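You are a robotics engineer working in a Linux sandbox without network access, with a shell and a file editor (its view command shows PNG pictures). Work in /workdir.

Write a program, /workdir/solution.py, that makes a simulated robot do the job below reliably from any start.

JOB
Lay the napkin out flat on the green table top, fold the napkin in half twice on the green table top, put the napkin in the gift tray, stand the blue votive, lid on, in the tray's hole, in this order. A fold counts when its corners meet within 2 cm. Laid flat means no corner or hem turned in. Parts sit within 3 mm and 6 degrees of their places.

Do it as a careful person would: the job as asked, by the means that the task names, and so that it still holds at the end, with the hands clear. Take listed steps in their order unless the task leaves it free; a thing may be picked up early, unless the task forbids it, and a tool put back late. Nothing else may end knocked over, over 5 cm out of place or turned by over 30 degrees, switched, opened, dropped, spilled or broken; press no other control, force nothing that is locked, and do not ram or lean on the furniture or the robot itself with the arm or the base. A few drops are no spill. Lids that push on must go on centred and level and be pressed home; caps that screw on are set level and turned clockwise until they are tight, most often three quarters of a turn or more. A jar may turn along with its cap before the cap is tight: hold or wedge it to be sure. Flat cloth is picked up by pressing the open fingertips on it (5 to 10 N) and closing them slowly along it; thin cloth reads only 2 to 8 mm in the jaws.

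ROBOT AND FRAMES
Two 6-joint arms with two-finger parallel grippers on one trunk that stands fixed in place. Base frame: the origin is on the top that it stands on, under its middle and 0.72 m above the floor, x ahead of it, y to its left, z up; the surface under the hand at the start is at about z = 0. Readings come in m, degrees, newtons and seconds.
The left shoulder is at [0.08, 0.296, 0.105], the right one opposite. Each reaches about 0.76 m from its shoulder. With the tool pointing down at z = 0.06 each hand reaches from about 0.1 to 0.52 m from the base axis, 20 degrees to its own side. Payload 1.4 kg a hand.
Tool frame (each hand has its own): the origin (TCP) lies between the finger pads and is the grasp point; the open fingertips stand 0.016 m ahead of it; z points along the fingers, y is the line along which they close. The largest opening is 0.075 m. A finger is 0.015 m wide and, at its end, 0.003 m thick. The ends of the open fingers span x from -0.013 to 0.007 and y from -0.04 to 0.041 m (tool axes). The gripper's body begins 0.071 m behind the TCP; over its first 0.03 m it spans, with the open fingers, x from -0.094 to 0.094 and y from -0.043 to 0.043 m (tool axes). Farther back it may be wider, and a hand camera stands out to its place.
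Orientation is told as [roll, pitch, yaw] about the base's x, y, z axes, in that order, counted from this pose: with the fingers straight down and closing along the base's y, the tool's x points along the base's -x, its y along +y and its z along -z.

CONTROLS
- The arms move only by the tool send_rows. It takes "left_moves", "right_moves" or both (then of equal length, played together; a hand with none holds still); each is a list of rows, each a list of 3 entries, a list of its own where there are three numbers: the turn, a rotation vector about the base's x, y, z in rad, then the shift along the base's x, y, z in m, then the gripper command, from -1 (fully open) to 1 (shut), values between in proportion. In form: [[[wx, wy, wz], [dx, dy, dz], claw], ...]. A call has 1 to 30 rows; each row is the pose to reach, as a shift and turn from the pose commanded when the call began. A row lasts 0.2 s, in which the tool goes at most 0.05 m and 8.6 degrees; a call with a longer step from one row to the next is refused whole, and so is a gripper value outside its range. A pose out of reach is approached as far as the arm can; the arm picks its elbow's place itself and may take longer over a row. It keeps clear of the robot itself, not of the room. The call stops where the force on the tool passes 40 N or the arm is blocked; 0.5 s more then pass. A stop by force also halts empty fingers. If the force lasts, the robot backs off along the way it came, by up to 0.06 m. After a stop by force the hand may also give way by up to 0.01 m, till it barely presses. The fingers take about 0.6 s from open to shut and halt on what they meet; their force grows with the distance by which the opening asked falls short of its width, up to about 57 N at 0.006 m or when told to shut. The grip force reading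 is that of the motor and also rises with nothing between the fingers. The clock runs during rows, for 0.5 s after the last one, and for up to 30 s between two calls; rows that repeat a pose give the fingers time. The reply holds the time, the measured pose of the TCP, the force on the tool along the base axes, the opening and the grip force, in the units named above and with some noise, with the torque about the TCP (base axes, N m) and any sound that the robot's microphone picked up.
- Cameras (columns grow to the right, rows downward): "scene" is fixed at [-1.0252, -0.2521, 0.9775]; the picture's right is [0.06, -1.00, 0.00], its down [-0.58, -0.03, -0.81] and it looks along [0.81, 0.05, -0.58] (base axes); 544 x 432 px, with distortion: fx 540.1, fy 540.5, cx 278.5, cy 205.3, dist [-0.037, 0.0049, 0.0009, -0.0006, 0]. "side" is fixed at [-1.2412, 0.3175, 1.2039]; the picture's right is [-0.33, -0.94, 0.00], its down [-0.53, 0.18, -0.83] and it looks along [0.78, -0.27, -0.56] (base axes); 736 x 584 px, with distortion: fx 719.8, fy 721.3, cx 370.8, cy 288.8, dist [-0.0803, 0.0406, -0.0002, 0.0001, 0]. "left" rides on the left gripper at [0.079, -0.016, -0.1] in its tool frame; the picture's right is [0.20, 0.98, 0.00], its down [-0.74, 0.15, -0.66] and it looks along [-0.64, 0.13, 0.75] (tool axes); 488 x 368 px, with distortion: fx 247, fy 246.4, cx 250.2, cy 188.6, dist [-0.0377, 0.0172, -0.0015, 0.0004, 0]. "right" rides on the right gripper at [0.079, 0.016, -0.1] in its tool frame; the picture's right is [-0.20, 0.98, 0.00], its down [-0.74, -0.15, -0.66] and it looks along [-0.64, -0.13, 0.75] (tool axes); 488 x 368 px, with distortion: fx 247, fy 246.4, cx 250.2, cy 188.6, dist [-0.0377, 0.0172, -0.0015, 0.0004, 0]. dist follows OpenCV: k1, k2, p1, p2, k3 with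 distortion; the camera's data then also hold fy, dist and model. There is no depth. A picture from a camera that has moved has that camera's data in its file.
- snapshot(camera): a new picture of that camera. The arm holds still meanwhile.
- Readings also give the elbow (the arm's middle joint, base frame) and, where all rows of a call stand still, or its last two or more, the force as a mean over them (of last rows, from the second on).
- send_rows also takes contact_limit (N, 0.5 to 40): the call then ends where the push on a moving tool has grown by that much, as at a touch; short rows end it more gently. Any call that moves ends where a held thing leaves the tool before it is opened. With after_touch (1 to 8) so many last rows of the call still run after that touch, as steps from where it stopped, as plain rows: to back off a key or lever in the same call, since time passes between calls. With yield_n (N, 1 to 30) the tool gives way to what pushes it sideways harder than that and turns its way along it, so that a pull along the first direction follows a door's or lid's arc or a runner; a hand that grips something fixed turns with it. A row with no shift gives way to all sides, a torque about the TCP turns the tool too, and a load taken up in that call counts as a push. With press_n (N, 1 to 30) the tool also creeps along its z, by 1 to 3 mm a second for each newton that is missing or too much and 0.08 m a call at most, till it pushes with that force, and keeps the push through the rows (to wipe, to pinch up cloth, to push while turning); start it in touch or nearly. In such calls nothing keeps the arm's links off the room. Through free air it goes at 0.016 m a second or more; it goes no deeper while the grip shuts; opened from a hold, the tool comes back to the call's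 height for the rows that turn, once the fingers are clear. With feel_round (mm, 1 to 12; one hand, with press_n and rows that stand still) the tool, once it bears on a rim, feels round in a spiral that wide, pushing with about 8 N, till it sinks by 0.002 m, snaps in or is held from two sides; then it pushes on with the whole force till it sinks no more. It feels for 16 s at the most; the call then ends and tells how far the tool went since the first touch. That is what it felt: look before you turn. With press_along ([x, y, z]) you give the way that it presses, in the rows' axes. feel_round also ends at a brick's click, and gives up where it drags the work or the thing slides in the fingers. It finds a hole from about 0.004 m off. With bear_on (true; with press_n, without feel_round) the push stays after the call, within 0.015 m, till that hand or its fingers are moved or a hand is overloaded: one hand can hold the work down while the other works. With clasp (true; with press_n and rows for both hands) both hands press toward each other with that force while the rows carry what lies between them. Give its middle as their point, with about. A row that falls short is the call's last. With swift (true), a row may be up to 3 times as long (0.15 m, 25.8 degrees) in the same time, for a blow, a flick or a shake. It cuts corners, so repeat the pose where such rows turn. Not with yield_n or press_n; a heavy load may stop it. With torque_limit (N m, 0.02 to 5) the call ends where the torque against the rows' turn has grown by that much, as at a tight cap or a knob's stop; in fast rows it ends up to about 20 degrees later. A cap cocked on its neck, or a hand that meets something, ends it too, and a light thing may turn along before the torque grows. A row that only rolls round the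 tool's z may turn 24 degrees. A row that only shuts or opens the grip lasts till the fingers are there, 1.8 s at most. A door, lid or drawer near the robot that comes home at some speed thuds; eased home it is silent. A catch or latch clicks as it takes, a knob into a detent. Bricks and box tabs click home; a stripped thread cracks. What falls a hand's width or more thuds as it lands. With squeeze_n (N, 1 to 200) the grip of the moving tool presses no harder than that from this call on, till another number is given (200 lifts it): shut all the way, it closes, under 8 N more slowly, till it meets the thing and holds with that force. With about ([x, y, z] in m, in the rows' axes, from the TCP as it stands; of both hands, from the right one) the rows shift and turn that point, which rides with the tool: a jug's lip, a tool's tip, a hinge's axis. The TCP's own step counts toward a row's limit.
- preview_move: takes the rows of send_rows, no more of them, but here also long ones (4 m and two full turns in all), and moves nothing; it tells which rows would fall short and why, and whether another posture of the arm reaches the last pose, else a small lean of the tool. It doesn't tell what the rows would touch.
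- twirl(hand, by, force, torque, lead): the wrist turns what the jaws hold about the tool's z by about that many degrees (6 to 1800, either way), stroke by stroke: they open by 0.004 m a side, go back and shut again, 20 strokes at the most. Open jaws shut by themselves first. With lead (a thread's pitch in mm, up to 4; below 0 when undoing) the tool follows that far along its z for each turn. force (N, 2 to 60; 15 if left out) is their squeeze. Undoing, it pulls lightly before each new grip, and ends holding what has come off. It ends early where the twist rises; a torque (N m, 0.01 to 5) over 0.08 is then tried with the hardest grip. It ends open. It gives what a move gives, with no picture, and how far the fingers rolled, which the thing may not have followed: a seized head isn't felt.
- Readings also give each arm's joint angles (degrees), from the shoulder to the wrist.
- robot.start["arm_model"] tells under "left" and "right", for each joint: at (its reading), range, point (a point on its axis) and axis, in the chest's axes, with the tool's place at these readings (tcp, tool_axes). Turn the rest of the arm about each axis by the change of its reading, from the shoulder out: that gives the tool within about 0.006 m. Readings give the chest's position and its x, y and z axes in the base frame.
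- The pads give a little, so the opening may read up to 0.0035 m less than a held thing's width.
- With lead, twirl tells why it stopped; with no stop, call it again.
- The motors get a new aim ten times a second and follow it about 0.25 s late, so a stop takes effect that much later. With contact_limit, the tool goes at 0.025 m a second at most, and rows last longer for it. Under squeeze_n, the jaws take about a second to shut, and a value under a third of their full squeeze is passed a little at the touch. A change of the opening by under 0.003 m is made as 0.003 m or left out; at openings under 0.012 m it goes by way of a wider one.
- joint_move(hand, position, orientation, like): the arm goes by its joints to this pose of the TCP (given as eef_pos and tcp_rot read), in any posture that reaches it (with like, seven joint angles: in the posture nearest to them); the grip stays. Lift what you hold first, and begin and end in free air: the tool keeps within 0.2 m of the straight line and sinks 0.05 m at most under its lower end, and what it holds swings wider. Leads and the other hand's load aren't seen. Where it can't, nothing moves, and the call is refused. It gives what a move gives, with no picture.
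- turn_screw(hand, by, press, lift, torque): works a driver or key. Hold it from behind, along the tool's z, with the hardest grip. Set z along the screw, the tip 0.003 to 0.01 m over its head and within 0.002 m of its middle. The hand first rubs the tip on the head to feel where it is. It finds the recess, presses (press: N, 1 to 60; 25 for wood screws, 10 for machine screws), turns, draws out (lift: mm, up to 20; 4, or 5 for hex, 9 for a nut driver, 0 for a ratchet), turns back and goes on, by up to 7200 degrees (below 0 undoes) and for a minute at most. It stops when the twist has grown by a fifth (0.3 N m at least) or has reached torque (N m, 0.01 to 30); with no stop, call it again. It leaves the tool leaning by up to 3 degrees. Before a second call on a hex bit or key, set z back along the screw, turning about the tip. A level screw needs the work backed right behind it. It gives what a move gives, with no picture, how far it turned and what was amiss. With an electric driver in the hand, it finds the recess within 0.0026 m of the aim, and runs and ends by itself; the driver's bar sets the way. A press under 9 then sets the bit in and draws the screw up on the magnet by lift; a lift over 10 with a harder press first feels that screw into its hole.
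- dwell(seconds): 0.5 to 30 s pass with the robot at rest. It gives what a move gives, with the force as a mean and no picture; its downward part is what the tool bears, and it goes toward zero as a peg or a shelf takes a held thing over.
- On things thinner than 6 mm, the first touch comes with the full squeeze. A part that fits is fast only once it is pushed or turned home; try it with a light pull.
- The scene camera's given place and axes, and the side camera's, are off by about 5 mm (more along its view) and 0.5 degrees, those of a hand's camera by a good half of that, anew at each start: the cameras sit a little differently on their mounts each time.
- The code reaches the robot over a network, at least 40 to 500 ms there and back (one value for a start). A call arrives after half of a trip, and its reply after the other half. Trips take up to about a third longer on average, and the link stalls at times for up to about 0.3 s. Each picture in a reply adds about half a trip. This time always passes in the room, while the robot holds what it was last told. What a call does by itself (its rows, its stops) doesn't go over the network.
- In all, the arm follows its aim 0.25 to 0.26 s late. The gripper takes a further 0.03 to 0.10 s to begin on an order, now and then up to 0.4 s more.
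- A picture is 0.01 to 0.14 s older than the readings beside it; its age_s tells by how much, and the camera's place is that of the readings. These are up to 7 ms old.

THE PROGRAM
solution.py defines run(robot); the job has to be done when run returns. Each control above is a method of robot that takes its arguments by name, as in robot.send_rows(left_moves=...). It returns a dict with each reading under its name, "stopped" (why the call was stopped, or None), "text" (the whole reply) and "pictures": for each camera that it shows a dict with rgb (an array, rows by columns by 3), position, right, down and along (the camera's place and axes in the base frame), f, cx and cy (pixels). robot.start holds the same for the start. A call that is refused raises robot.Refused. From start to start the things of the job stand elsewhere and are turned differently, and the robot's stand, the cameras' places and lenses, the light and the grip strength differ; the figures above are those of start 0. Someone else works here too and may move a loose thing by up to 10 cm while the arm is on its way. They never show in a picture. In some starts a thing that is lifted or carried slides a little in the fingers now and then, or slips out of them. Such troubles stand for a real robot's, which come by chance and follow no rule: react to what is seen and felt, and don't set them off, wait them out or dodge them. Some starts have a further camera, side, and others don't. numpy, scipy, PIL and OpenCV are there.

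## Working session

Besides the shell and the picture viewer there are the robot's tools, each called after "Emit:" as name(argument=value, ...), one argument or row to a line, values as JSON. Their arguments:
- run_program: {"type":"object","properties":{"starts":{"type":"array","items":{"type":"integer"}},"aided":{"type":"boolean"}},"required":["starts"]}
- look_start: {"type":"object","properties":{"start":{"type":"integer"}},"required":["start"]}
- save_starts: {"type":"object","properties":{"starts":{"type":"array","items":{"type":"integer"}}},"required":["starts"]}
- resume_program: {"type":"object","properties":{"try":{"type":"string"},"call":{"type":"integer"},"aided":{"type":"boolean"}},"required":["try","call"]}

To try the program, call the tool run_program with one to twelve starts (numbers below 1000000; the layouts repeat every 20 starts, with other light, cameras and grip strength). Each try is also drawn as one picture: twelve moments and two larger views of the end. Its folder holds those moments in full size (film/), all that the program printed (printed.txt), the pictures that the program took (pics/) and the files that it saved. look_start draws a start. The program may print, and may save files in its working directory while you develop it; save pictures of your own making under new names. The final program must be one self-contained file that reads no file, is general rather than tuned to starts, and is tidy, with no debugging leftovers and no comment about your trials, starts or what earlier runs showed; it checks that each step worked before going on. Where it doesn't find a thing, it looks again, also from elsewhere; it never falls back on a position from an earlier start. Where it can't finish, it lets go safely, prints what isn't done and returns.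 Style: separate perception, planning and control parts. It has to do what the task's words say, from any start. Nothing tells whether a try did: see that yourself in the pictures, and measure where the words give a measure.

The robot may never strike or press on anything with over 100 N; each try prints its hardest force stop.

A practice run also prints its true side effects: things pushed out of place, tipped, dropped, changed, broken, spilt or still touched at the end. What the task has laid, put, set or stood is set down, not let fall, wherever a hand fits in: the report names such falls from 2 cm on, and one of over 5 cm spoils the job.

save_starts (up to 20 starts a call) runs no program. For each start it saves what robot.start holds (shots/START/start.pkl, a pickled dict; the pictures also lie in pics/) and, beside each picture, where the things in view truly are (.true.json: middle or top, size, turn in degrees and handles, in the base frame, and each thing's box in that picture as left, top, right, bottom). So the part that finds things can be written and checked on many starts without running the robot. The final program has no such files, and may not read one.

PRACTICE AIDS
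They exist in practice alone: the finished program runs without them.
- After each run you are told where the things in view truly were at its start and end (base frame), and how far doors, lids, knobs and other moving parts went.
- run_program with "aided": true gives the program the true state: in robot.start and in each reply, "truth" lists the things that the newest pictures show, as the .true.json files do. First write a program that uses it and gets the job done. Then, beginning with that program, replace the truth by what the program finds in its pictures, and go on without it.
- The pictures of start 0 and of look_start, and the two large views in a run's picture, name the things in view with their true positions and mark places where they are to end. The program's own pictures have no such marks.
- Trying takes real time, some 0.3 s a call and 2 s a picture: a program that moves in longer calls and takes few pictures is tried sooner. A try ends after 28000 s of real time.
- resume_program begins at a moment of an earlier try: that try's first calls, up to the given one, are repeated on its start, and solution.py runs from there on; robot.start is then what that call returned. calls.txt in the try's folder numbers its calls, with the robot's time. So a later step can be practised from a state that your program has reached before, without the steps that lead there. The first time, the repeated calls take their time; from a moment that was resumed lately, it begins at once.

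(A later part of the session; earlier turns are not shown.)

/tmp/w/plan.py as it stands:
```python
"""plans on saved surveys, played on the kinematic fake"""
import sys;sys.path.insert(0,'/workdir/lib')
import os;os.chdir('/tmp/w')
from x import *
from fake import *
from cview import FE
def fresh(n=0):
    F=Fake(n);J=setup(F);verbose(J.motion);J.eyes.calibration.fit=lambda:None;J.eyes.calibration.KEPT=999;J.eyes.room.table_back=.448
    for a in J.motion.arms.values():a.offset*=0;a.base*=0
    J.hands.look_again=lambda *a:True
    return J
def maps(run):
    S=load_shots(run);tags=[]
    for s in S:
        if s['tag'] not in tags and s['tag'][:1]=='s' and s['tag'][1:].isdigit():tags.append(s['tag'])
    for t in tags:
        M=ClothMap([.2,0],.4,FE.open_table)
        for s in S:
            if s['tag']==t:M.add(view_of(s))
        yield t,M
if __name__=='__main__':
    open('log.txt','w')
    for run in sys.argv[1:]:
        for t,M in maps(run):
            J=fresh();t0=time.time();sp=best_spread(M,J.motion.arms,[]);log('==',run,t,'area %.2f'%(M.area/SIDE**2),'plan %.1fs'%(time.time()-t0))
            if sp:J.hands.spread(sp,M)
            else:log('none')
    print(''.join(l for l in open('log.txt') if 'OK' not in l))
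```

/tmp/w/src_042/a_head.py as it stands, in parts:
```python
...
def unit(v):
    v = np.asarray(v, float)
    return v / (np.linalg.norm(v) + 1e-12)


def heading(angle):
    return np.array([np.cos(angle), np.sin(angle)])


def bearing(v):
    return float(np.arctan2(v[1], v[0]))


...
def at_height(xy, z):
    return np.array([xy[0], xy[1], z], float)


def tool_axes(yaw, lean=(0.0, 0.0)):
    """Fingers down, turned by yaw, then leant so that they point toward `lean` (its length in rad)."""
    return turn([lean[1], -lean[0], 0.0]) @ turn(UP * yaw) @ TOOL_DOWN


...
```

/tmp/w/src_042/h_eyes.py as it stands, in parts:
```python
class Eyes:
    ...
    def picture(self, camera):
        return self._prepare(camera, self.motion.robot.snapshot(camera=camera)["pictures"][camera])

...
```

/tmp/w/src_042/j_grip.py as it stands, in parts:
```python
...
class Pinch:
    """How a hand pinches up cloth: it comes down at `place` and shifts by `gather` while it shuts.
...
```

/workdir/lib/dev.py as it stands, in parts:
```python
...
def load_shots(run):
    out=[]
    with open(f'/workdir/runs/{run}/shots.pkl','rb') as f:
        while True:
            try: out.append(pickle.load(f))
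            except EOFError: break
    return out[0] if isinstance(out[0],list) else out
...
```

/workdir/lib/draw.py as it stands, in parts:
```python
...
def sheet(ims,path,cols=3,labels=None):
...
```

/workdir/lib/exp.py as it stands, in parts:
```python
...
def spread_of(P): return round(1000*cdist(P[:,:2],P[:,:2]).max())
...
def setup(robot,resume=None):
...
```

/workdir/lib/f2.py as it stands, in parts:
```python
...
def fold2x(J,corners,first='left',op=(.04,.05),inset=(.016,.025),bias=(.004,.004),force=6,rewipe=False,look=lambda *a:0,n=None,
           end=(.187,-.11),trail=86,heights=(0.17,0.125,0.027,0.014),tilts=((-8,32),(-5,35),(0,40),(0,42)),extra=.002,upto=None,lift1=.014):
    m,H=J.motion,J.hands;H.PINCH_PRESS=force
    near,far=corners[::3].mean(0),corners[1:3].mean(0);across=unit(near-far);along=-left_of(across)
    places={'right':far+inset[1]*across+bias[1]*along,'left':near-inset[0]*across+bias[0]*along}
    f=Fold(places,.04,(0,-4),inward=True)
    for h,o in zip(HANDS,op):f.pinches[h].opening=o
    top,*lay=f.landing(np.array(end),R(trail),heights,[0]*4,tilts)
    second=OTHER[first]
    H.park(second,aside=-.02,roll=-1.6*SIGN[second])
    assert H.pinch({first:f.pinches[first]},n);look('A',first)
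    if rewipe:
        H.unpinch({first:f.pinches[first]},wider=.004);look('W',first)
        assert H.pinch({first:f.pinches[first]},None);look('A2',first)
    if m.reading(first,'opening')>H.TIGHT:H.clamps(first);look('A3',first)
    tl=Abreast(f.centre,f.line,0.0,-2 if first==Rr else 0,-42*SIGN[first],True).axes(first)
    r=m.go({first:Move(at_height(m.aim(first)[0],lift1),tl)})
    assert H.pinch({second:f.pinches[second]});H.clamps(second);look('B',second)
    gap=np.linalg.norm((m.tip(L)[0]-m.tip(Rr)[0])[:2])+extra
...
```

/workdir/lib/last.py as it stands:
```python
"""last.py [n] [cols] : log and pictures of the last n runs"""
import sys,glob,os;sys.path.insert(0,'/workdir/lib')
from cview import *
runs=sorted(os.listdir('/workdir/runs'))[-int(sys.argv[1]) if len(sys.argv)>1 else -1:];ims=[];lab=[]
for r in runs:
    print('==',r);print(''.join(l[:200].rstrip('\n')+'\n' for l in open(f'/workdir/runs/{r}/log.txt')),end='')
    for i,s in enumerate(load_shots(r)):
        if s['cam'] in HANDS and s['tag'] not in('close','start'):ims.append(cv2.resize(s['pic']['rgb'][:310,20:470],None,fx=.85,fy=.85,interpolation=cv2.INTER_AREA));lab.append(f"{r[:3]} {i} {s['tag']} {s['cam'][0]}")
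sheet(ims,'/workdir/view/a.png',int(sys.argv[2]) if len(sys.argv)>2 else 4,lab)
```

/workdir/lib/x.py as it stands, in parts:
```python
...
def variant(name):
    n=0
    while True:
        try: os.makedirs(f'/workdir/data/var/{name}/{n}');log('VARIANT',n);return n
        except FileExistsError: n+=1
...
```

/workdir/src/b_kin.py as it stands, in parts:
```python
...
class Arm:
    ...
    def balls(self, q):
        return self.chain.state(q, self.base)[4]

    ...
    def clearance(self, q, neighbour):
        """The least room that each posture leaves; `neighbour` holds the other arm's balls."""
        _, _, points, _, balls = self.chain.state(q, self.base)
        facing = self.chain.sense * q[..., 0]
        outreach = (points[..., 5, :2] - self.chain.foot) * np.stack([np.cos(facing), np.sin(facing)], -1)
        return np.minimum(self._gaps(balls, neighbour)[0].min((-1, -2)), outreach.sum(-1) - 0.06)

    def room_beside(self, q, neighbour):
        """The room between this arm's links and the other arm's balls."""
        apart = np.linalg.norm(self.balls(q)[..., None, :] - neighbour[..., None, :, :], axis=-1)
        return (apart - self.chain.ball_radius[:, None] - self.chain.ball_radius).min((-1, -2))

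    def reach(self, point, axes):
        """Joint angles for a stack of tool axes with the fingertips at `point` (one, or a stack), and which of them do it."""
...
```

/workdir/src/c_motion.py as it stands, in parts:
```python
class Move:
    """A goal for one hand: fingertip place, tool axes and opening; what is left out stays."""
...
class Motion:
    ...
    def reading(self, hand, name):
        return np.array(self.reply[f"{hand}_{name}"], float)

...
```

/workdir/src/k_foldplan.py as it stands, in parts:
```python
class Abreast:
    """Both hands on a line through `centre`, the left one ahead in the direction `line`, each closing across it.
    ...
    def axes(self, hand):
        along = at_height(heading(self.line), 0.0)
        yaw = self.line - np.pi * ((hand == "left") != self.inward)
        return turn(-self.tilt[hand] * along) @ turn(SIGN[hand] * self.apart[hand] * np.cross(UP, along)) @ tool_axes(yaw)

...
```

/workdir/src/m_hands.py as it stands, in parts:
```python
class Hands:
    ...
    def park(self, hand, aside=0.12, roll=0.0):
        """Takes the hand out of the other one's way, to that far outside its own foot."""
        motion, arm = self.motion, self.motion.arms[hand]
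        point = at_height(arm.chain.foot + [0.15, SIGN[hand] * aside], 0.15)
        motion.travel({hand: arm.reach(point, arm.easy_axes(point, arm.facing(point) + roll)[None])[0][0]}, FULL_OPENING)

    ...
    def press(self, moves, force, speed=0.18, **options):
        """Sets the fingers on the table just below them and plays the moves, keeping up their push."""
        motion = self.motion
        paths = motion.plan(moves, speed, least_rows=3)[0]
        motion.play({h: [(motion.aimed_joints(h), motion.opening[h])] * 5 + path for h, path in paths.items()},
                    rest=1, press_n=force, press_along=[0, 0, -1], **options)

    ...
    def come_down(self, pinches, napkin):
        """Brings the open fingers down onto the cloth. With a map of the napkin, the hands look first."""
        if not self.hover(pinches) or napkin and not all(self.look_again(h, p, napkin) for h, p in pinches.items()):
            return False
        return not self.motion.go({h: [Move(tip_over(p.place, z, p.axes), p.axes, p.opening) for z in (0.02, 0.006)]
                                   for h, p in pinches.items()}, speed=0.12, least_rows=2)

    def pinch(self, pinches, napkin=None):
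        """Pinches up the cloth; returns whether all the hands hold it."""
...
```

```bash
cd /workdir && python - <<'EOF'
import sys;sys.path.insert(0,'lib')
from cview import *
ims=[];lab=[]
for r in ['044_start4','046_start4','047_start4','048_start4','049_start4']:
    for s in load_shots(r):
        if s['tag'] in('A','A2','A3','W','B') and s['cam']=='right':
            st=s['state'];print(r[:3],s['tag'],st['right_opening'],st['right_gripper_force'],st['right_force'])
            ims.append(cv2.resize(s['pic']['rgb'][90:210,170:290],None,fx=3,fy=3,interpolation=cv2.INTER_CUBIC));lab.append(r[:3]+s['tag']+' %.1f'%(1000*st['right_opening']))
sheet(ims,'view/a.png',4,lab)
EOF
```

```text
044 B 0.0016 54.0 [0.8, 0.2, 8.9]
044 B 0.0016 53.7 [1.6, 1.0, 0.4]
046 A 0.0088 23.2 [0.0, -1.2, 11.2]
046 W 0.0538 0.1 [2.4, 1.7, 7.3]
046 A2 0.0026 45.3 [0.5, -0.5, 10.5]
047 A 0.0068 45.9 [-0.2, 1.2, 10.7]
047 A3 0.008 28.6 [1.3, 1.1, 2.3]
048 A 0.0076 49.6 [0.2, -0.9, 9.9]
048 A3 0.0086 28.3 [-0.4, -2.2, 1.4]
049 A 0.0066 40.0 [0.4, -1.1, 6.0]
049 A3 0.008 22.8 [0.2, -0.5, 0.6]
```

View /workdir/view/a.png

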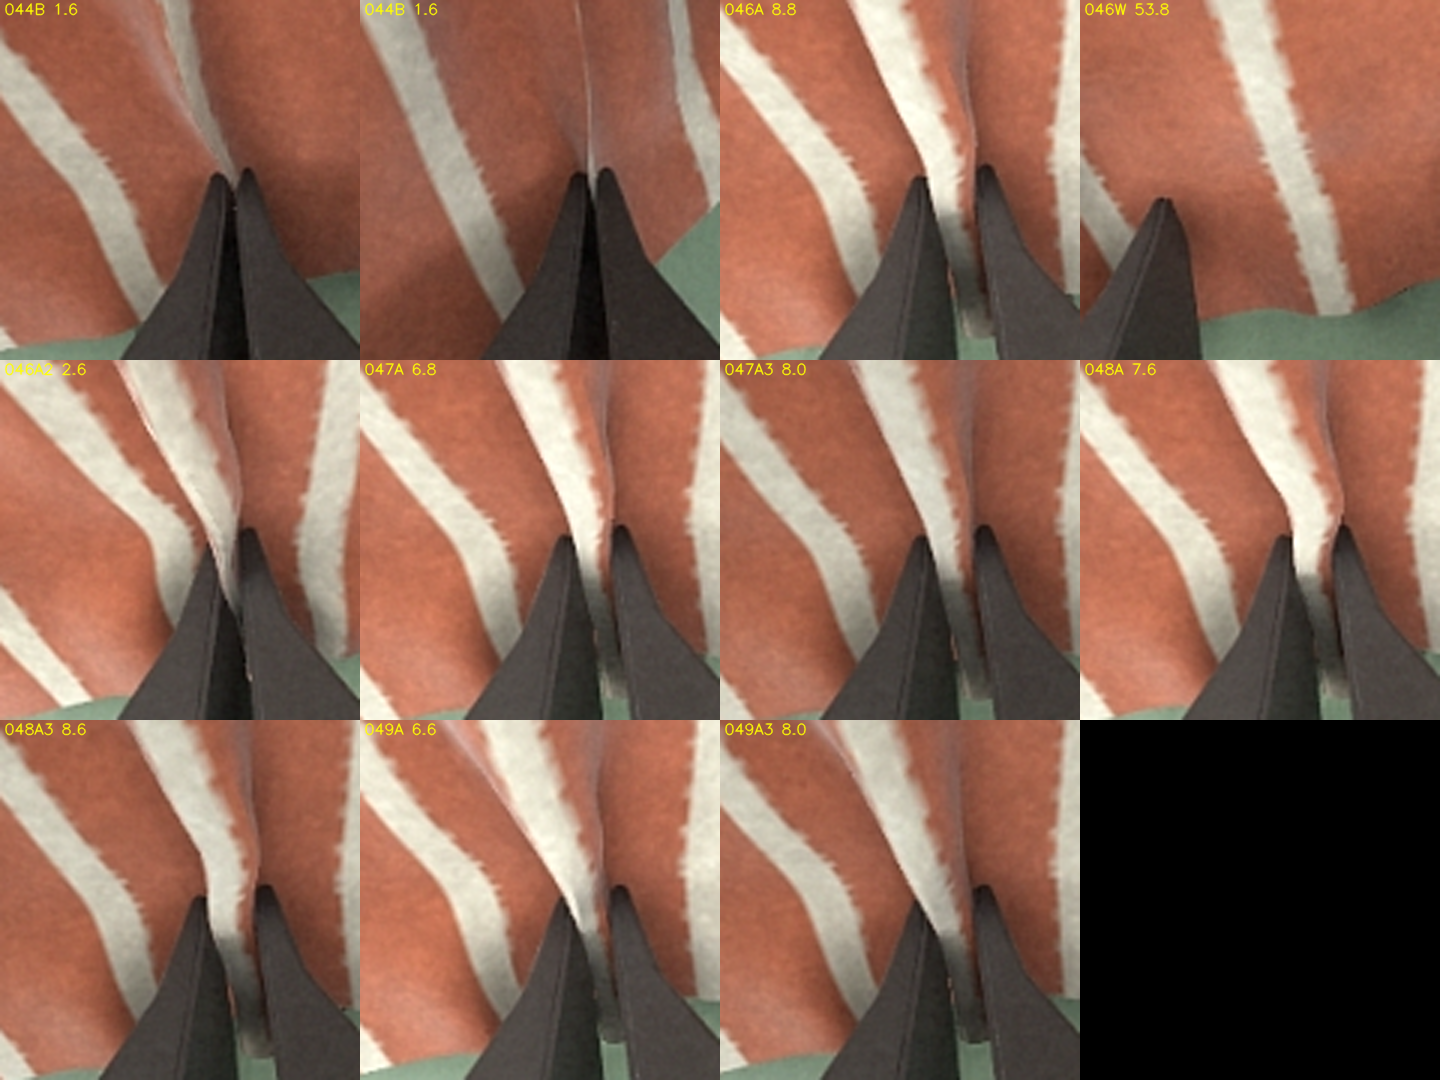

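```bash
cd /workdir; cd /tmp/w && cat > plan3.py <<'EOF'
import sys;sys.path.insert(0,'/tmp/w')
from plan import *
from f2 import *
J=fresh();m,H=J.motion,J.hands
def rect(c,a,l,w):return np.array([np.array(c)+sx*w/2*heading(a)+sy*l/2*heading(a+np.pi/2) for sx,sy in((-1,-1),(1,-1),(1,1),(-1,1))])
def pose(h,p,ax,nb=None):
    q,ok=m.arms[h].reach(p,ax[None]);return q[0],ok[0] and m.arms[h].clearance(q[0],None)
for y in(0,-.02,-.04,-.06):
  for x in(.206,.198):
    out=[]
    for tilt,apart in((36,0),(42,0),(48,0),(36,8),(42,8)):
        Q=rect([x,y],R(-1),.322,.158);near,far=Q[::3].mean(0),Q[1:3].mean(0);ac=unit(near-far)
        pl,pr=near-.016*ac,far+.025*ac;line=bearing(pl-pr)
        ql,cl=pose(L,at_height(pl,.014),Abreast(pl,line,0,apart,-tilt,True).axes(L))
        rooms=[]
        for z in(.004,.07):
            qr,cr=pose(Rr,at_height(pr,z),Abreast(pr,line,0,-4,0,True).axes(Rr));rooms.append(m.arms[L].room_beside(ql,m.arms[Rr].balls(qr)))
        out.append(f"{tilt}/{apart}: J3 {np.degrees(ql[2]):.0f} cl {1000*cl:.0f} room {1000*rooms[0]:.0f},{1000*rooms[1]:.0f}")
    print(y,x,' | '.join(out))
EOF
python plan3.py
```

```text
0 0.206 36/0: J3 154 cl 14 room -7,4 | 42/0: J3 160 cl 5 room -6,13 | 48/0: J3 165 cl 0 room -7,17 | 36/8: J3 155 cl 6 room 3,19 | 42/8: J3 161 cl 3 room 3,26
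0 0.198 36/0: J3 154 cl 13 room -7,4 | 42/0: J3 160 cl 5 room -6,13 | 48/0: J3 165 cl 0 room -9,15 | 36/8: J3 155 cl -1 room 3,19 | 42/8: J3 161 cl 0 room 3,26
-0.02 0.206 36/0: J3 150 cl 14 room -7,4 | 42/0: J3 156 cl 5 room -6,13 | 48/0: J3 162 cl -4 room -2,22 | 36/8: J3 151 cl 3 room 3,19 | 42/8: J3 157 cl 2 room 3,26
-0.02 0.198 36/0: J3 151 cl 11 room -7,4 | 42/0: J3 157 cl 5 room -6,13 | 48/0: J3 163 cl -4 room -2,22 | 36/8: J3 151 cl -2 room 3,19 | 42/8: J3 158 cl -3 room 3,26
-0.04 0.206 36/0: J3 146 cl 6 room -7,4 | 42/0: J3 153 cl 4 room -6,13 | 48/0: J3 159 cl -4 room -2,22 | 36/8: J3 147 cl -9 room 3,19 | 42/8: J3 154 cl -11 room 3,26
-0.04 0.198 36/0: J3 147 cl 1 room -7,4 | 42/0: J3 153 cl -1 room -6,13 | 48/0: J3 159 cl -4 room -2,22 | 36/8: J3 147 cl -15 room 3,19 | 42/8: J3 154 cl -17 room 3,26
-0.06 0.206 36/0: J3 142 cl -2 room -7,4 | 42/0: J3 149 cl -5 room -6,13 | 48/0: J3 155 cl -7 room -2,22 | 36/8: J3 143 cl -17 room 3,19 | 42/8: J3 149 cl -20 room 3,26
-0.06 0.198 36/0: J3 143 cl -8 room -7,4 | 42/0: J3 149 cl -11 room -6,13 | 48/0: J3 155 cl -14 room -2,22 | 36/8: J3 143 cl -23 room 3,19 | 42/8: J3 149 cl -27 room 3,26
```

```bash
cd /workdir && cat > solution.py <<'EOF'
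import sys; sys.path.insert(0,'/workdir/lib')
from f2 import *
import traceback
def run(robot):
    J=setup(robot,'044_start4');m,H=J.motion,J.hands
    def look(tag):
        J.eyes.tag=tag;J.eyes.picture(Rr)
        P=np.array(J.K['kin']['own_corners'])
        log('   T',tag,J.clock(),'bottom',mm(P[1,1]-P[0,1]),'top',mm(P[2,1]-P[3,1]),mm(P[:,1]),'tip',mm(m.tip(Rr)[0]),m.reply['right_opening'],m.reply['right_gripper_force'])
    def jaws(ops,force,**o):
        p=m.aim(Rr)[0]
        H.press({Rr:[Move(p+[.0004*(i+1),0,0],opening=x) for i,x in enumerate(ops)]},force,**o)
    try:
        H.park(L,aside=0)
        for y in(.005,-.047,.052,-.09,.094):
            pn=Pinch([.255,y],tool_axes(0,(.07,0)),.032)
            assert H.come_down({Rr:pn},None)
            jaws([.016,0],5,squeeze_n=52);look('seed')
            jaws([.025,.05],3);look('wipe')
            jaws([.025,0],8,squeeze_n=52);look('pinch')
            jaws([.03,.056],3);look('wipe')
    except Exception: log(traceback.format_exc())
EOF
```

```text
(no output)
```

Emit:
resume_program(
  try="044_start4",
  call=141,
  aided=true,
)

```text
start 4: the program ran to its end; ended at 532 s after 51 calls; force stops 0; side effects: gt napkin is still touched; picture: runs/050_start4/film.png
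truly, at the start (base frame, m): napkin middle [0.128, -0.039, 0.018], its own corners [[0.075, 0.053, 0.001], [0.171, 0.023, 0.004], [0.099, -0.104, 0.029], [0.119, 0.004, 0.044]], 22% lying open; green table top top [0.199, -0.32, 0.0], turned 90.0 degrees; gift tray top [0.21, -0.707, 0.005], turned 90.0 degrees; votive candle middle [0.012, -0.444, 0.027], turned 179.0 degrees; votive lid middle [0.015, -0.761, 0.015], turned 158.0 degrees; gift tray middle [0.21, -0.67, 0.014], turned -90.0 degrees; door lever middle [0.472, 0.561, 0.301], turned to -0.0 degrees (shut 0.0, open 40.0)
truly, at the end (base frame, m): napkin middle [0.226, -0.002, 0.003], its own corners [[0.287, -0.164, 0.004], [0.313, 0.138, 0.004], [0.317, 0.128, 0.001], [0.301, -0.139, 0.004]], 48% lying open; gift tray top [0.21, -0.707, 0.005], turned 90.0 degrees; votive candle middle [0.012, -0.444, 0.027], turned 179.0 degrees; votive lid middle [0.015, -0.761, 0.015], turned 158.0 degrees; door lever middle [0.472, 0.561, 0.301], turned to -0.0 degrees (shut 0.0, open 40.0)
truly, parts that move: door lever turns from 0 (shut) to 40 (open) degrees: -0 at the start, -0 to -0 on the way, -0 at the end
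```

```bash
cd /workdir && python lib/last.py 1 4
```

```text
== 050_start4
   T seed t356 #5 bottom 292 top 272 [-146, 146, 141, -131] tip [255, 6, 3] 0.0016 53.7
   T wipe t372 #7 bottom 299 top 282 [-155, 144, 140, -142] tip [257, 9, 4] 0.0498 0.1
   T pinch t382 #9 bottom 263 top 236 [-149, 114, 108, -128] tip [255, 6, 3] 0.0028 22.2
   T wipe t396 #11 bottom 282 top 260 [-158, 124, 120, -140] tip [257, 9, 4] 0.056 0.0
   T seed t415 #15 bottom 277 top 250 [-152, 125, 122, -128] tip [259, -48, 3] 0.009 19.9
   T wipe t424 #17 bottom 289 top 265 [-164, 125, 122, -143] tip [259, -52, 4] 0.0496 0.0
   T pinch t434 #19 bottom 274 top 245 [-149, 125, 122, -123] tip [259, -47, 3] 0.0024 23.4
   T wipe t438 #21 bottom 283 top 258 [-158, 125, 122, -136] tip [259, -51, 3] 0.0564 0.2
   T seed t448 #25 bottom 272 top 252 [-159, 113, 113, -139] tip [260, 53, 4] 0.002 54.4
   T wipe t452 #27 bottom 275 top 257 [-159, 116, 118, -139] tip [260, 55, 4] 0.0498 0.0
   T pinch t462 #29 bottom 260 top 242 [-159, 101, 103, -139] tip [260, 51, 4] 0.008 14.0
   T wipe t466 #31 bottom 278 top 255 [-159, 119, 116, -139] tip [260, 50, 4] 0.0562 0.0
   T seed t475 #35 bottom 274 top 249 [-155, 119, 118, -131] tip [260, -88, 3] 0.0016 53.7
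   T wipe t479 #37 bottom 290 top 262 [-170, 120, 119, -143] tip [261, -85, 3] 0.0496 0.0
   T pinch t484 #39 bottom 266 top 248 [-148, 118, 118, -130] tip [260, -88, 3] 0.006 38.2
   T wipe t493 #41 bottom 292 top 265 [-174, 118, 117, -148] tip [263, -86, 3] 0.0556 0.2
   T seed t504 #45 bottom 291 top 269 [-173, 118, 121, -148] tip [257, 95, 4] 0.0016 51.6
   T wipe t508 #47 bottom 299 top 275 [-173, 126, 127, -148] tip [256, 91, 5] 0.05 0.1
   T pinch t517 #49 bottom 290 top 266 [-164, 126, 127, -139] tip [256, 93, 4] 0.002 53.6
   T wipe t531 #51 bottom 302 top 267 [-164, 138, 128, -139] tip [258, 92, 4] 0.0558 0.1
```

```bash
cd /workdir && python - <<'EOF'
import sys;sys.path.insert(0,'lib')
from cview import *
for r in ['046_start4','047_start4','048_start4','049_start4']:
    print(r[:3],*[f"{s['tag']}: {1000*s['state']['right_opening']:.1f}/{s['state']['right_gripper_force']:.0f} L{1000*s['state']['left_opening']:.1f}/{s['state']['left_gripper_force']:.0f} |" for s in load_shots(r)])
EOF
grep -hE "tight|pinched" runs/025_start4/log.txt runs/026_start4/log.txt runs/035_start4/log.txt runs/027*/log.txt runs/029*/log.txt runs/03[0-4]*/log.txt runs/019*/log.txt| awk '{print $1,$2,$3,$(NF-1),$NF}'; grep -n "opening\b" runs/035_start4/solution.py | head
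```

```text
046 A: 8.8/23 L75.0/0 | W: 53.8/0 L75.0/0 | A2: 2.6/45 L75.0/0 | B: 2.4/45 L2.2/52 | C: 2.4/45 L2.2/53 | C: 2.4/45 L2.2/53 | D: 2.6/45 L2.2/53 | E: 25.2/0 L25.2/0 | E: 25.2/0 L25.2/0 |
047 A: 6.8/46 L75.0/0 | A3: 8.0/29 L75.0/0 | B: 7.8/27 L2.0/55 | C: 8.0/27 L2.0/54 | D: 7.8/26 L2.0/54 | E: 24.6/0 L25.2/0 |
048 A: 7.6/50 L75.0/0 | A3: 8.6/28 L75.0/0 | B: 8.4/27 L2.2/54 | C: 8.4/27 L2.2/54 | D: 8.4/27 L2.2/54 | E: 25.4/0 L24.4/0 |
049 A: 6.6/40 L75.0/0 | A3: 8.0/23 L75.0/0 | B: 7.8/21 L2.2/51 | C: 7.8/22 L2.2/50 | D: 7.8/21 L2.2/50 | E: 24.6/0 L25.2/0 |
tightened right 366.5 0.0024 54.2
pinched right 394.9 0.0086 27.4
tightened right 397.0 0.0064 53.7
TRUTH pinched 397.0 -18, 1]]
pinched right 331.5 0.0086 17.6
tightened right 333.9 0.0018 54.4
pinched left 350.8 0.0088 20.7
tightened left 352.5 0.008 34.0
tightened left 354.2 0.008 34.1
tightened left 355.7 0.008 33.4
tightened right 366.3 0.0024 54.0
tightened right 366.5 0.0024 54.0
tightened right 366.3 0.0024 54.0
pinched right 327.9 0.002 40.2
pinched right 327.8 0.0022 53.7
pinched left 292.5 0.0016 54.2
pinched right 292.5 0.0006 53.7
pinched left 327.9 0.0 41.6
pinched right 343.6 0.0016 54.2
pinched right 315.4 0.0022 54.0
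10:    pinch2(J,{Rr:pts[Rr]},{Rr:pts[Rr]},{Rr:g[Rr].axes},opening=.045);tighten(J,[Rr]);report(m,'A',g);shot(J,'A',Rr)
12:    pinch2(J,{L:pts[L]},{L:pts[L]},{L:g[L].axes},opening=.045);tighten(J,[L]);report(m,'B',g);shot(J,'B',L,Rr)
19:    m.go({h:Move(m.aim(h)[0]-[.012,0,0],opening=.026) for h in HANDS},least_rows=4)
```

View /workdir/view/a.png

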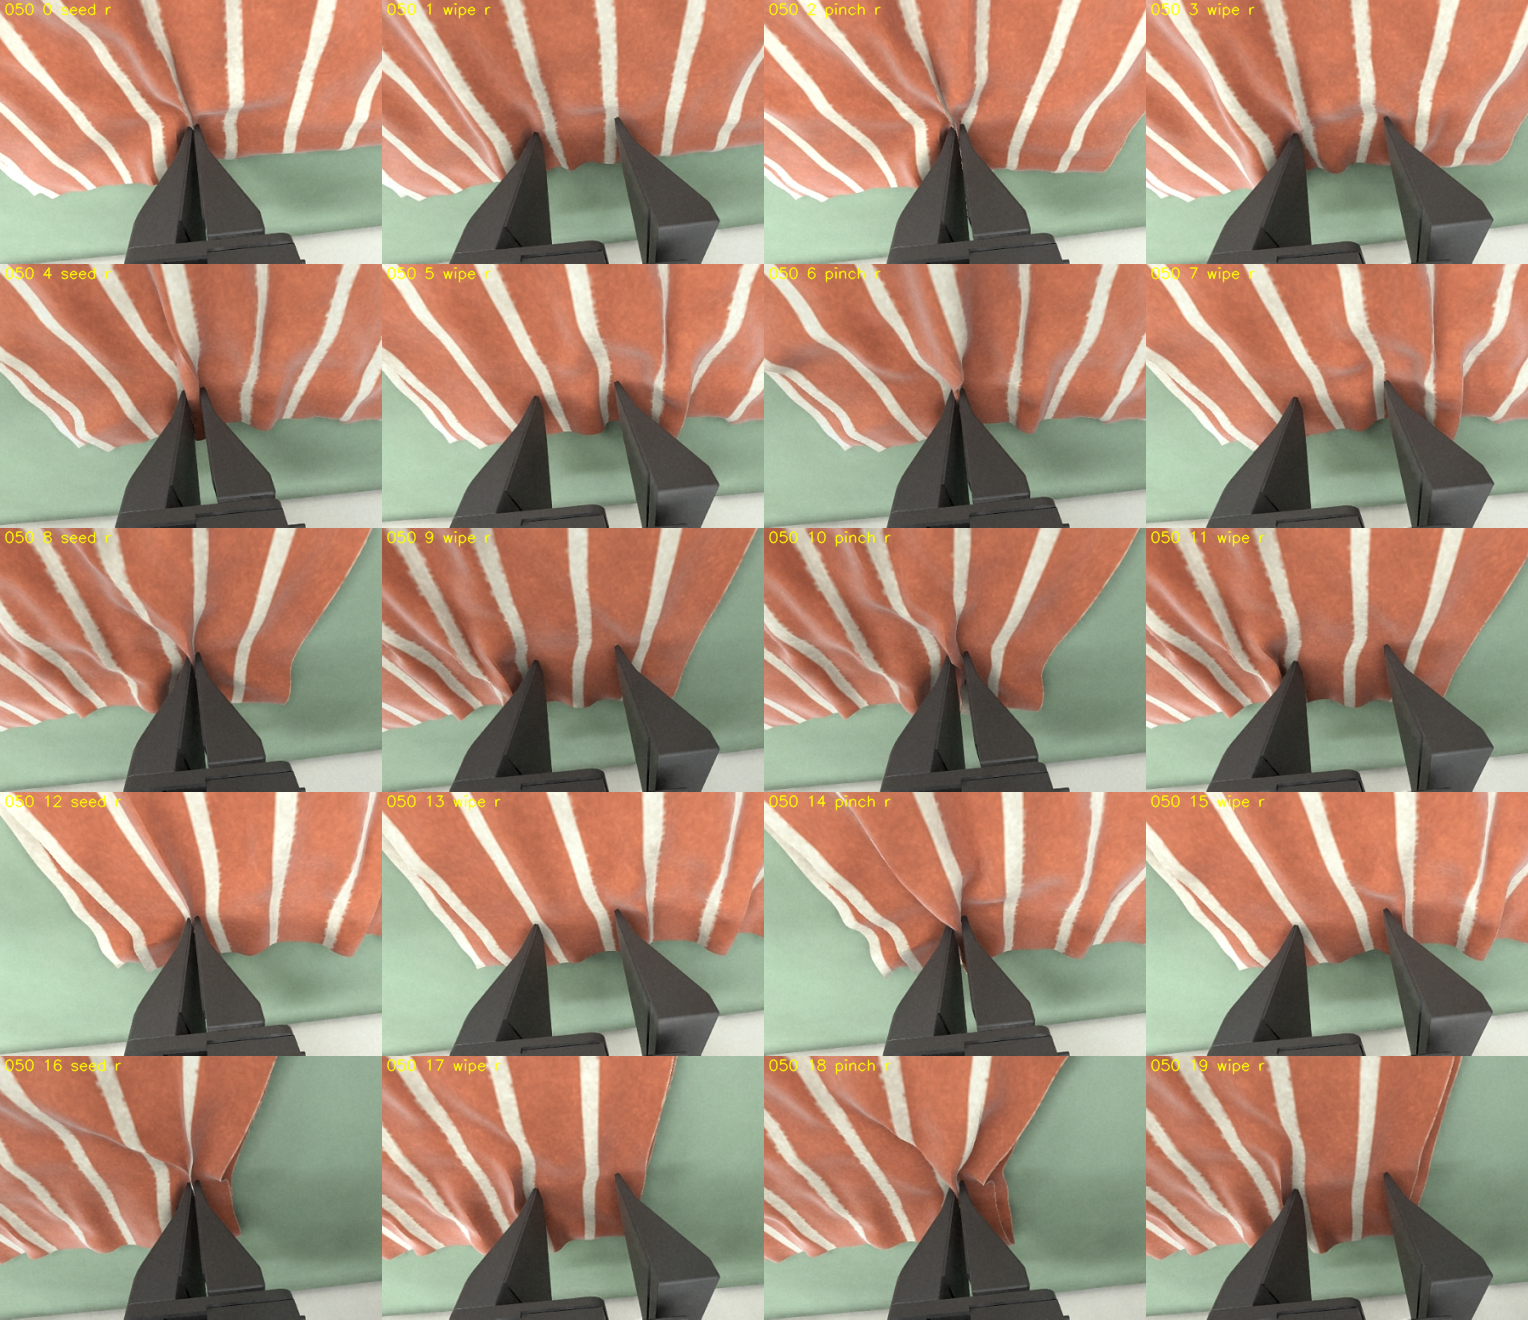

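```bash
cd /workdir; sed -n 142,147p runs/047_start4/calls.txt; cat > solution.py <<'EOF'
import sys; sys.path.insert(0,'/workdir/lib')
from f2 import *
import traceback
def run(robot):
    J=setup(robot,'044_start4');m,H=J.motion,J.hands
    def look(tag,*hs):
        J.eyes.tag=tag
        for h in hs:J.eyes.picture(h)
        P=np.array(J.K['kin']['own_corners'])
        log('   T',tag,J.clock(),mm(P),spread_of(P),mm(m.tip(L)[0]),mm(m.tip(Rr)[0]),m.reply['left_opening'],m.reply['right_opening'],m.reply['right_gripper_force'])
    try:
        Q=np.array([[128,-161],[288,-161],[282,161],[126,162]])/1000
        p=m.aim(Rr)[0];line=bearing(Q[::3].mean(0)-Q[1:3].mean(0))
        ax=lambda t:Abreast(p[:2],line,0,-2,t,True).axes(Rr)
        m.go({Rr:[Move(at_height(p,.006),opening=.013),Move(at_height(p+[0,-.003,0],.011),ax(42))]},least_rows=2);look('tilted',Rr)
        m.go({Rr:Move(opening=0)},least_rows=2);look('shut',Rr)
        if m.reading(Rr,'opening')>.0045:
            m.go({Rr:[Move(at_height(p,.007),ax(0)),Move(opening=.011),Move(at_height(p+[0,-.003,0],.011),ax(42)),Move(opening=0)]},least_rows=2);look('ratchet',Rr)
    except Exception: log(traceback.format_exc())
EOF
```

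```text
142 342.2 s send_rows
143 348.0 s send_rows
144 350.0 s send_rows
145 354.8 s send_rows
146 355.3 s snapshot
147 363.1 s send_rows
```

Emit:
resume_program(
  try="047_start4",
  call=145,
  aided=true,
)

```text
start 4: the program ran to its end; ended at 366 s after 4 calls; force stops 0; side effects: gt napkin is still touched; picture: runs/051_start4/film.png
truly, at the start (base frame, m): napkin middle [0.128, -0.039, 0.018], its own corners [[0.075, 0.053, 0.001], [0.171, 0.023, 0.004], [0.099, -0.104, 0.029], [0.119, 0.004, 0.044]], 22% lying open; green table top top [0.199, -0.32, 0.0], turned 90.0 degrees; gift tray top [0.21, -0.707, 0.005], turned 90.0 degrees; votive candle middle [0.012, -0.444, 0.027], turned 179.0 degrees; votive lid middle [0.015, -0.761, 0.015], turned 158.0 degrees; gift tray middle [0.21, -0.67, 0.014], turned -90.0 degrees; door lever middle [0.472, 0.561, 0.301], turned to -0.0 degrees (shut 0.0, open 40.0)
truly, at the end (base frame, m): napkin middle [0.214, 0.001, 0.004], its own corners [[0.294, -0.139, 0.003], [0.293, 0.138, 0.005], [0.299, 0.135, 0.001], [0.299, -0.131, 0.005]], 46% lying open; gift tray top [0.21, -0.707, 0.005], turned 90.0 degrees; votive candle middle [0.012, -0.444, 0.027], turned 179.0 degrees; votive lid middle [0.015, -0.761, 0.015], turned 158.0 degrees; door lever middle [0.472, 0.561, 0.301], turned to -0.0 degrees (shut 0.0, open 40.0)
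truly, parts that move: door lever turns from 0 (shut) to 40 (open) degrees: -0 at the start, -0 to -0 on the way, -0 at the end
```

```bash
cd /workdir && python lib/last.py 1 4
```

```text
== 051_start4
   T tilted t358 #2 [[294, -139, 3], [293, 138, 1], [296, 140, 1], [299, -131, 5]] 279 [226, 273, 152] [260, 4, 10] 0.075 0.0126 0.1
   T shut t365 #4 [[294, -139, 3], [293, 138, 5], [299, 135, 1], [299, -131, 5]] 277 [226, 273, 152] [262, 3, 8] 0.075 0.0022 23.2
```

```bash
cd /workdir; python - <<'EOF'
s=open('lib/f2.py').read()
a=s.index("    assert H.pinch({first");b=s.index("    gap=np")
s=s[:a]+'''    pn=f.pinches[Rr];assert H.come_down({Rr:pn},n)
    H.press({Rr:[Move(opening=(pn.opening+leave)/2),Move(opening=leave)]},force);look('A',Rr)
    p=m.aim(Rr)[0];ax=lambda t:Abreast(p[:2],f.line,0,-2,t,True).axes(Rr)
    m.go({Rr:[Move(at_height(p,.006)),Move(at_height(p-at_height(along,0)*lead,zt),ax(42)),Move(opening=0)]},squeeze_n=52);look('shut',Rr)
    if m.reading(Rr,'opening')>H.TIGHT:
        m.go({Rr:[Move(at_height(p,.007),ax(0)),Move(opening=.012),Move(at_height(p-at_height(along,0)*lead,zt),ax(42)),Move(opening=0)]});look('ratchet',Rr)
    m.go({Rr:Move(at_height(p,lift1))})
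    H.PINCH_PRESS=7;assert H.pinch({L:f.pinches[L]});look('B',L)
'''+s[b:]
s=s.replace("lift1=.014)","lift1=.014,leave=.012,zt=.0095,lead=.003)")
open('lib/f2.py','w').write(s)
s=open('solution.py').read()
a=s.index("        p=m.aim(Rr)[0];line");b=s.index("    except")
s=s[:a]+'''        v=variant('f2b')
        kw=[dict(op=(.044,.054),force=8,bias=(.004,.004)),dict(op=(.044,.054),force=8,bias=(.001,.001))][v]
        fold2x(J,Q,first=Rr,look=look,**kw)
'''+s[b:]
open('solution.py','w').write(s)
EOF
```

```text
(no output)
```

Emit:
resume_program(
  try="044_start4",
  call=141,
  aided=true,
)

```text
start 4: the program ran to its end; ended at 390 s after 21 calls; force stops 0; side effects: none; picture: runs/052_start4/film.png
truly, at the start (base frame, m): napkin middle [0.128, -0.039, 0.018], its own corners [[0.075, 0.053, 0.001], [0.171, 0.023, 0.004], [0.099, -0.104, 0.029], [0.119, 0.004, 0.044]], 22% lying open; green table top top [0.199, -0.32, 0.0], turned 90.0 degrees; gift tray top [0.21, -0.707, 0.005], turned 90.0 degrees; votive candle middle [0.012, -0.444, 0.027], turned 179.0 degrees; votive lid middle [0.015, -0.761, 0.015], turned 158.0 degrees; gift tray middle [0.21, -0.67, 0.014], turned -90.0 degrees; door lever middle [0.472, 0.561, 0.301], turned to -0.0 degrees (shut 0.0, open 40.0)
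truly, at the end (base frame, m): napkin middle [0.192, -0.05, 0.005], its own corners [[0.261, 0.032, 0.008], [0.261, 0.02, 0.013], [0.272, 0.011, 0.004], [0.264, 0.031, 0.001]], 27% lying open; gift tray top [0.21, -0.707, 0.005], turned 90.0 degrees; votive candle middle [0.012, -0.444, 0.027], turned 179.0 degrees; votive lid middle [0.015, -0.761, 0.015], turned 158.0 degrees
truly, parts that move: door lever turns from 0 (shut) to 40 (open) degrees: -0 at the start, -0 to -0 on the way, -0 at the end
```

Emit:
resume_program(
  try="044_start4",
  call=141,
  aided=true,
)

```text
start 4: the program ran to its end; ended at 392 s after 19 calls; force stops 0; side effects: none; picture: runs/053_start4/film.png
truly, at the start (base frame, m): napkin middle [0.128, -0.039, 0.018], its own corners [[0.075, 0.053, 0.001], [0.171, 0.023, 0.004], [0.099, -0.104, 0.029], [0.119, 0.004, 0.044]], 22% lying open; green table top top [0.199, -0.32, 0.0], turned 90.0 degrees; gift tray top [0.21, -0.707, 0.005], turned 90.0 degrees; votive candle middle [0.012, -0.444, 0.027], turned 179.0 degrees; votive lid middle [0.015, -0.761, 0.015], turned 158.0 degrees; gift tray middle [0.21, -0.67, 0.014], turned -90.0 degrees; door lever middle [0.472, 0.561, 0.301], turned to -0.0 degrees (shut 0.0, open 40.0)
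truly, at the end (base frame, m): napkin middle [0.195, -0.066, 0.005], its own corners [[0.27, 0.013, 0.002], [0.268, 0.005, 0.006], [0.271, 0.008, 0.006], [0.273, 0.002, 0.001]], 26% lying open; gift tray top [0.21, -0.707, 0.005], turned 90.0 degrees; votive candle middle [0.012, -0.444, 0.027], turned 179.0 degrees; votive lid middle [0.015, -0.761, 0.015], turned 158.0 degrees
truly, parts that move: door lever turns from 0 (shut) to 40 (open) degrees: -0 at the start, -0 to -0 on the way, -0 at the end
```

```bash
cd /workdir && python lib/last.py 2 4
```

```text
== 052_start4
VARIANT 0
   T A t354 #5 [[294, -139, 4], [292, 136, 1], [296, 138, 1], [300, -128, 4]] 277 [227, 273, 152] [259, 5, 3] 0.075 0.0124 3.2
   ! send_rows 356.5 stopped in row 4 (right hand): the held thing left the tool; the commanded pose is now the measured one []
   go: stopped in row 4 (right hand): the held thing left the tool; {'r': [258, 5, 6]}
   T shut t356 #7 [[294, -139, 4], [292, 137, 2], [296, 139, 1], [300, -128, 4]] 278 [227, 273, 151] [258, 5, 6] 0.075 0.012 0.1
   T ratchet t361 #9 [[294, -141, 3], [295, 134, 5], [301, 130, 1], [300, -130, 4]] 275 [226, 273, 151] [259, 2, 9] 0.075 0.002 54.2
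   pinch l t377 #13 [143, 4] lean 0 yaw 180 tip [146, 5, 4] 0.0068 OK
   T B t377 #14 [[283, -144, 3], [282, 139, 3], [289, 134, 1], [289, -133, 6]] 283 [146, 5, 3] [259, 5, 12] 0.0068 0.002 54.0
   T C t381 #16 [[262, 31, 7], [266, 68, 27], [276, 56, 37], [268, 32, 18]] 37 [139, 62, 167] [255, 54, 170] 0.0018 0.002 54.2
   T D t385 #18 [[261, 32, 7], [268, 22, 12], [280, 14, 3], [264, 31, 1]] 26 [130, -106, 15] [245, -114, 14] 0.002 0.002 54.3
   T E t389 #21 [[261, 32, 8], [261, 20, 13], [272, 11, 4], [264, 31, 1]] 24 [126, -144, 70] [242, -152, 72] 0.0254 0.025 0.2
== 053_start4
VARIANT 1
   T A t359 #5 [[298, -134, 3], [297, 129, 1], [300, 131, 1], [301, -129, 6]] 265 [226, 273, 152] [259, 1, 3] 0.075 0.012 2.5
   T shut t367 #7 [[301, -130, 3], [297, 131, 1], [301, 133, 1], [305, -121, 6]] 263 [226, 273, 152] [260, 1, 6] 0.075 0.0028 10.3
   pinch l t379 #11 [143, 1] lean 0 yaw 180 tip [146, 3, 5] 0.0024 OK
   T B t379 #12 [[285, -136, 3], [284, 135, 1], [288, 136, 1], [289, -127, 6]] 272 [146, 2, 4] [260, 2, 9] 0.0024 0.0028 9.7
   T C t383 #14 [[270, 35, 23], [273, 66, 30], [276, 62, 31], [274, 32, 30]] 34 [137, 62, 166] [258, 55, 165] 0.0024 0.0028 9.5
   T D t386 #16 [[275, 15, 1], [279, 5, 4], [283, 15, 2], [278, 4, 1]] 12 [127, -105, 13] [248, -114, 10] 0.0024 0.0028 9.6
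   T E t391 #19 [[270, 13, 2], [268, 5, 6], [271, 8, 6], [273, 2, 1]] 11 [124, -144, 69] [245, -152, 68] 0.0252 0.0246 0.1
```

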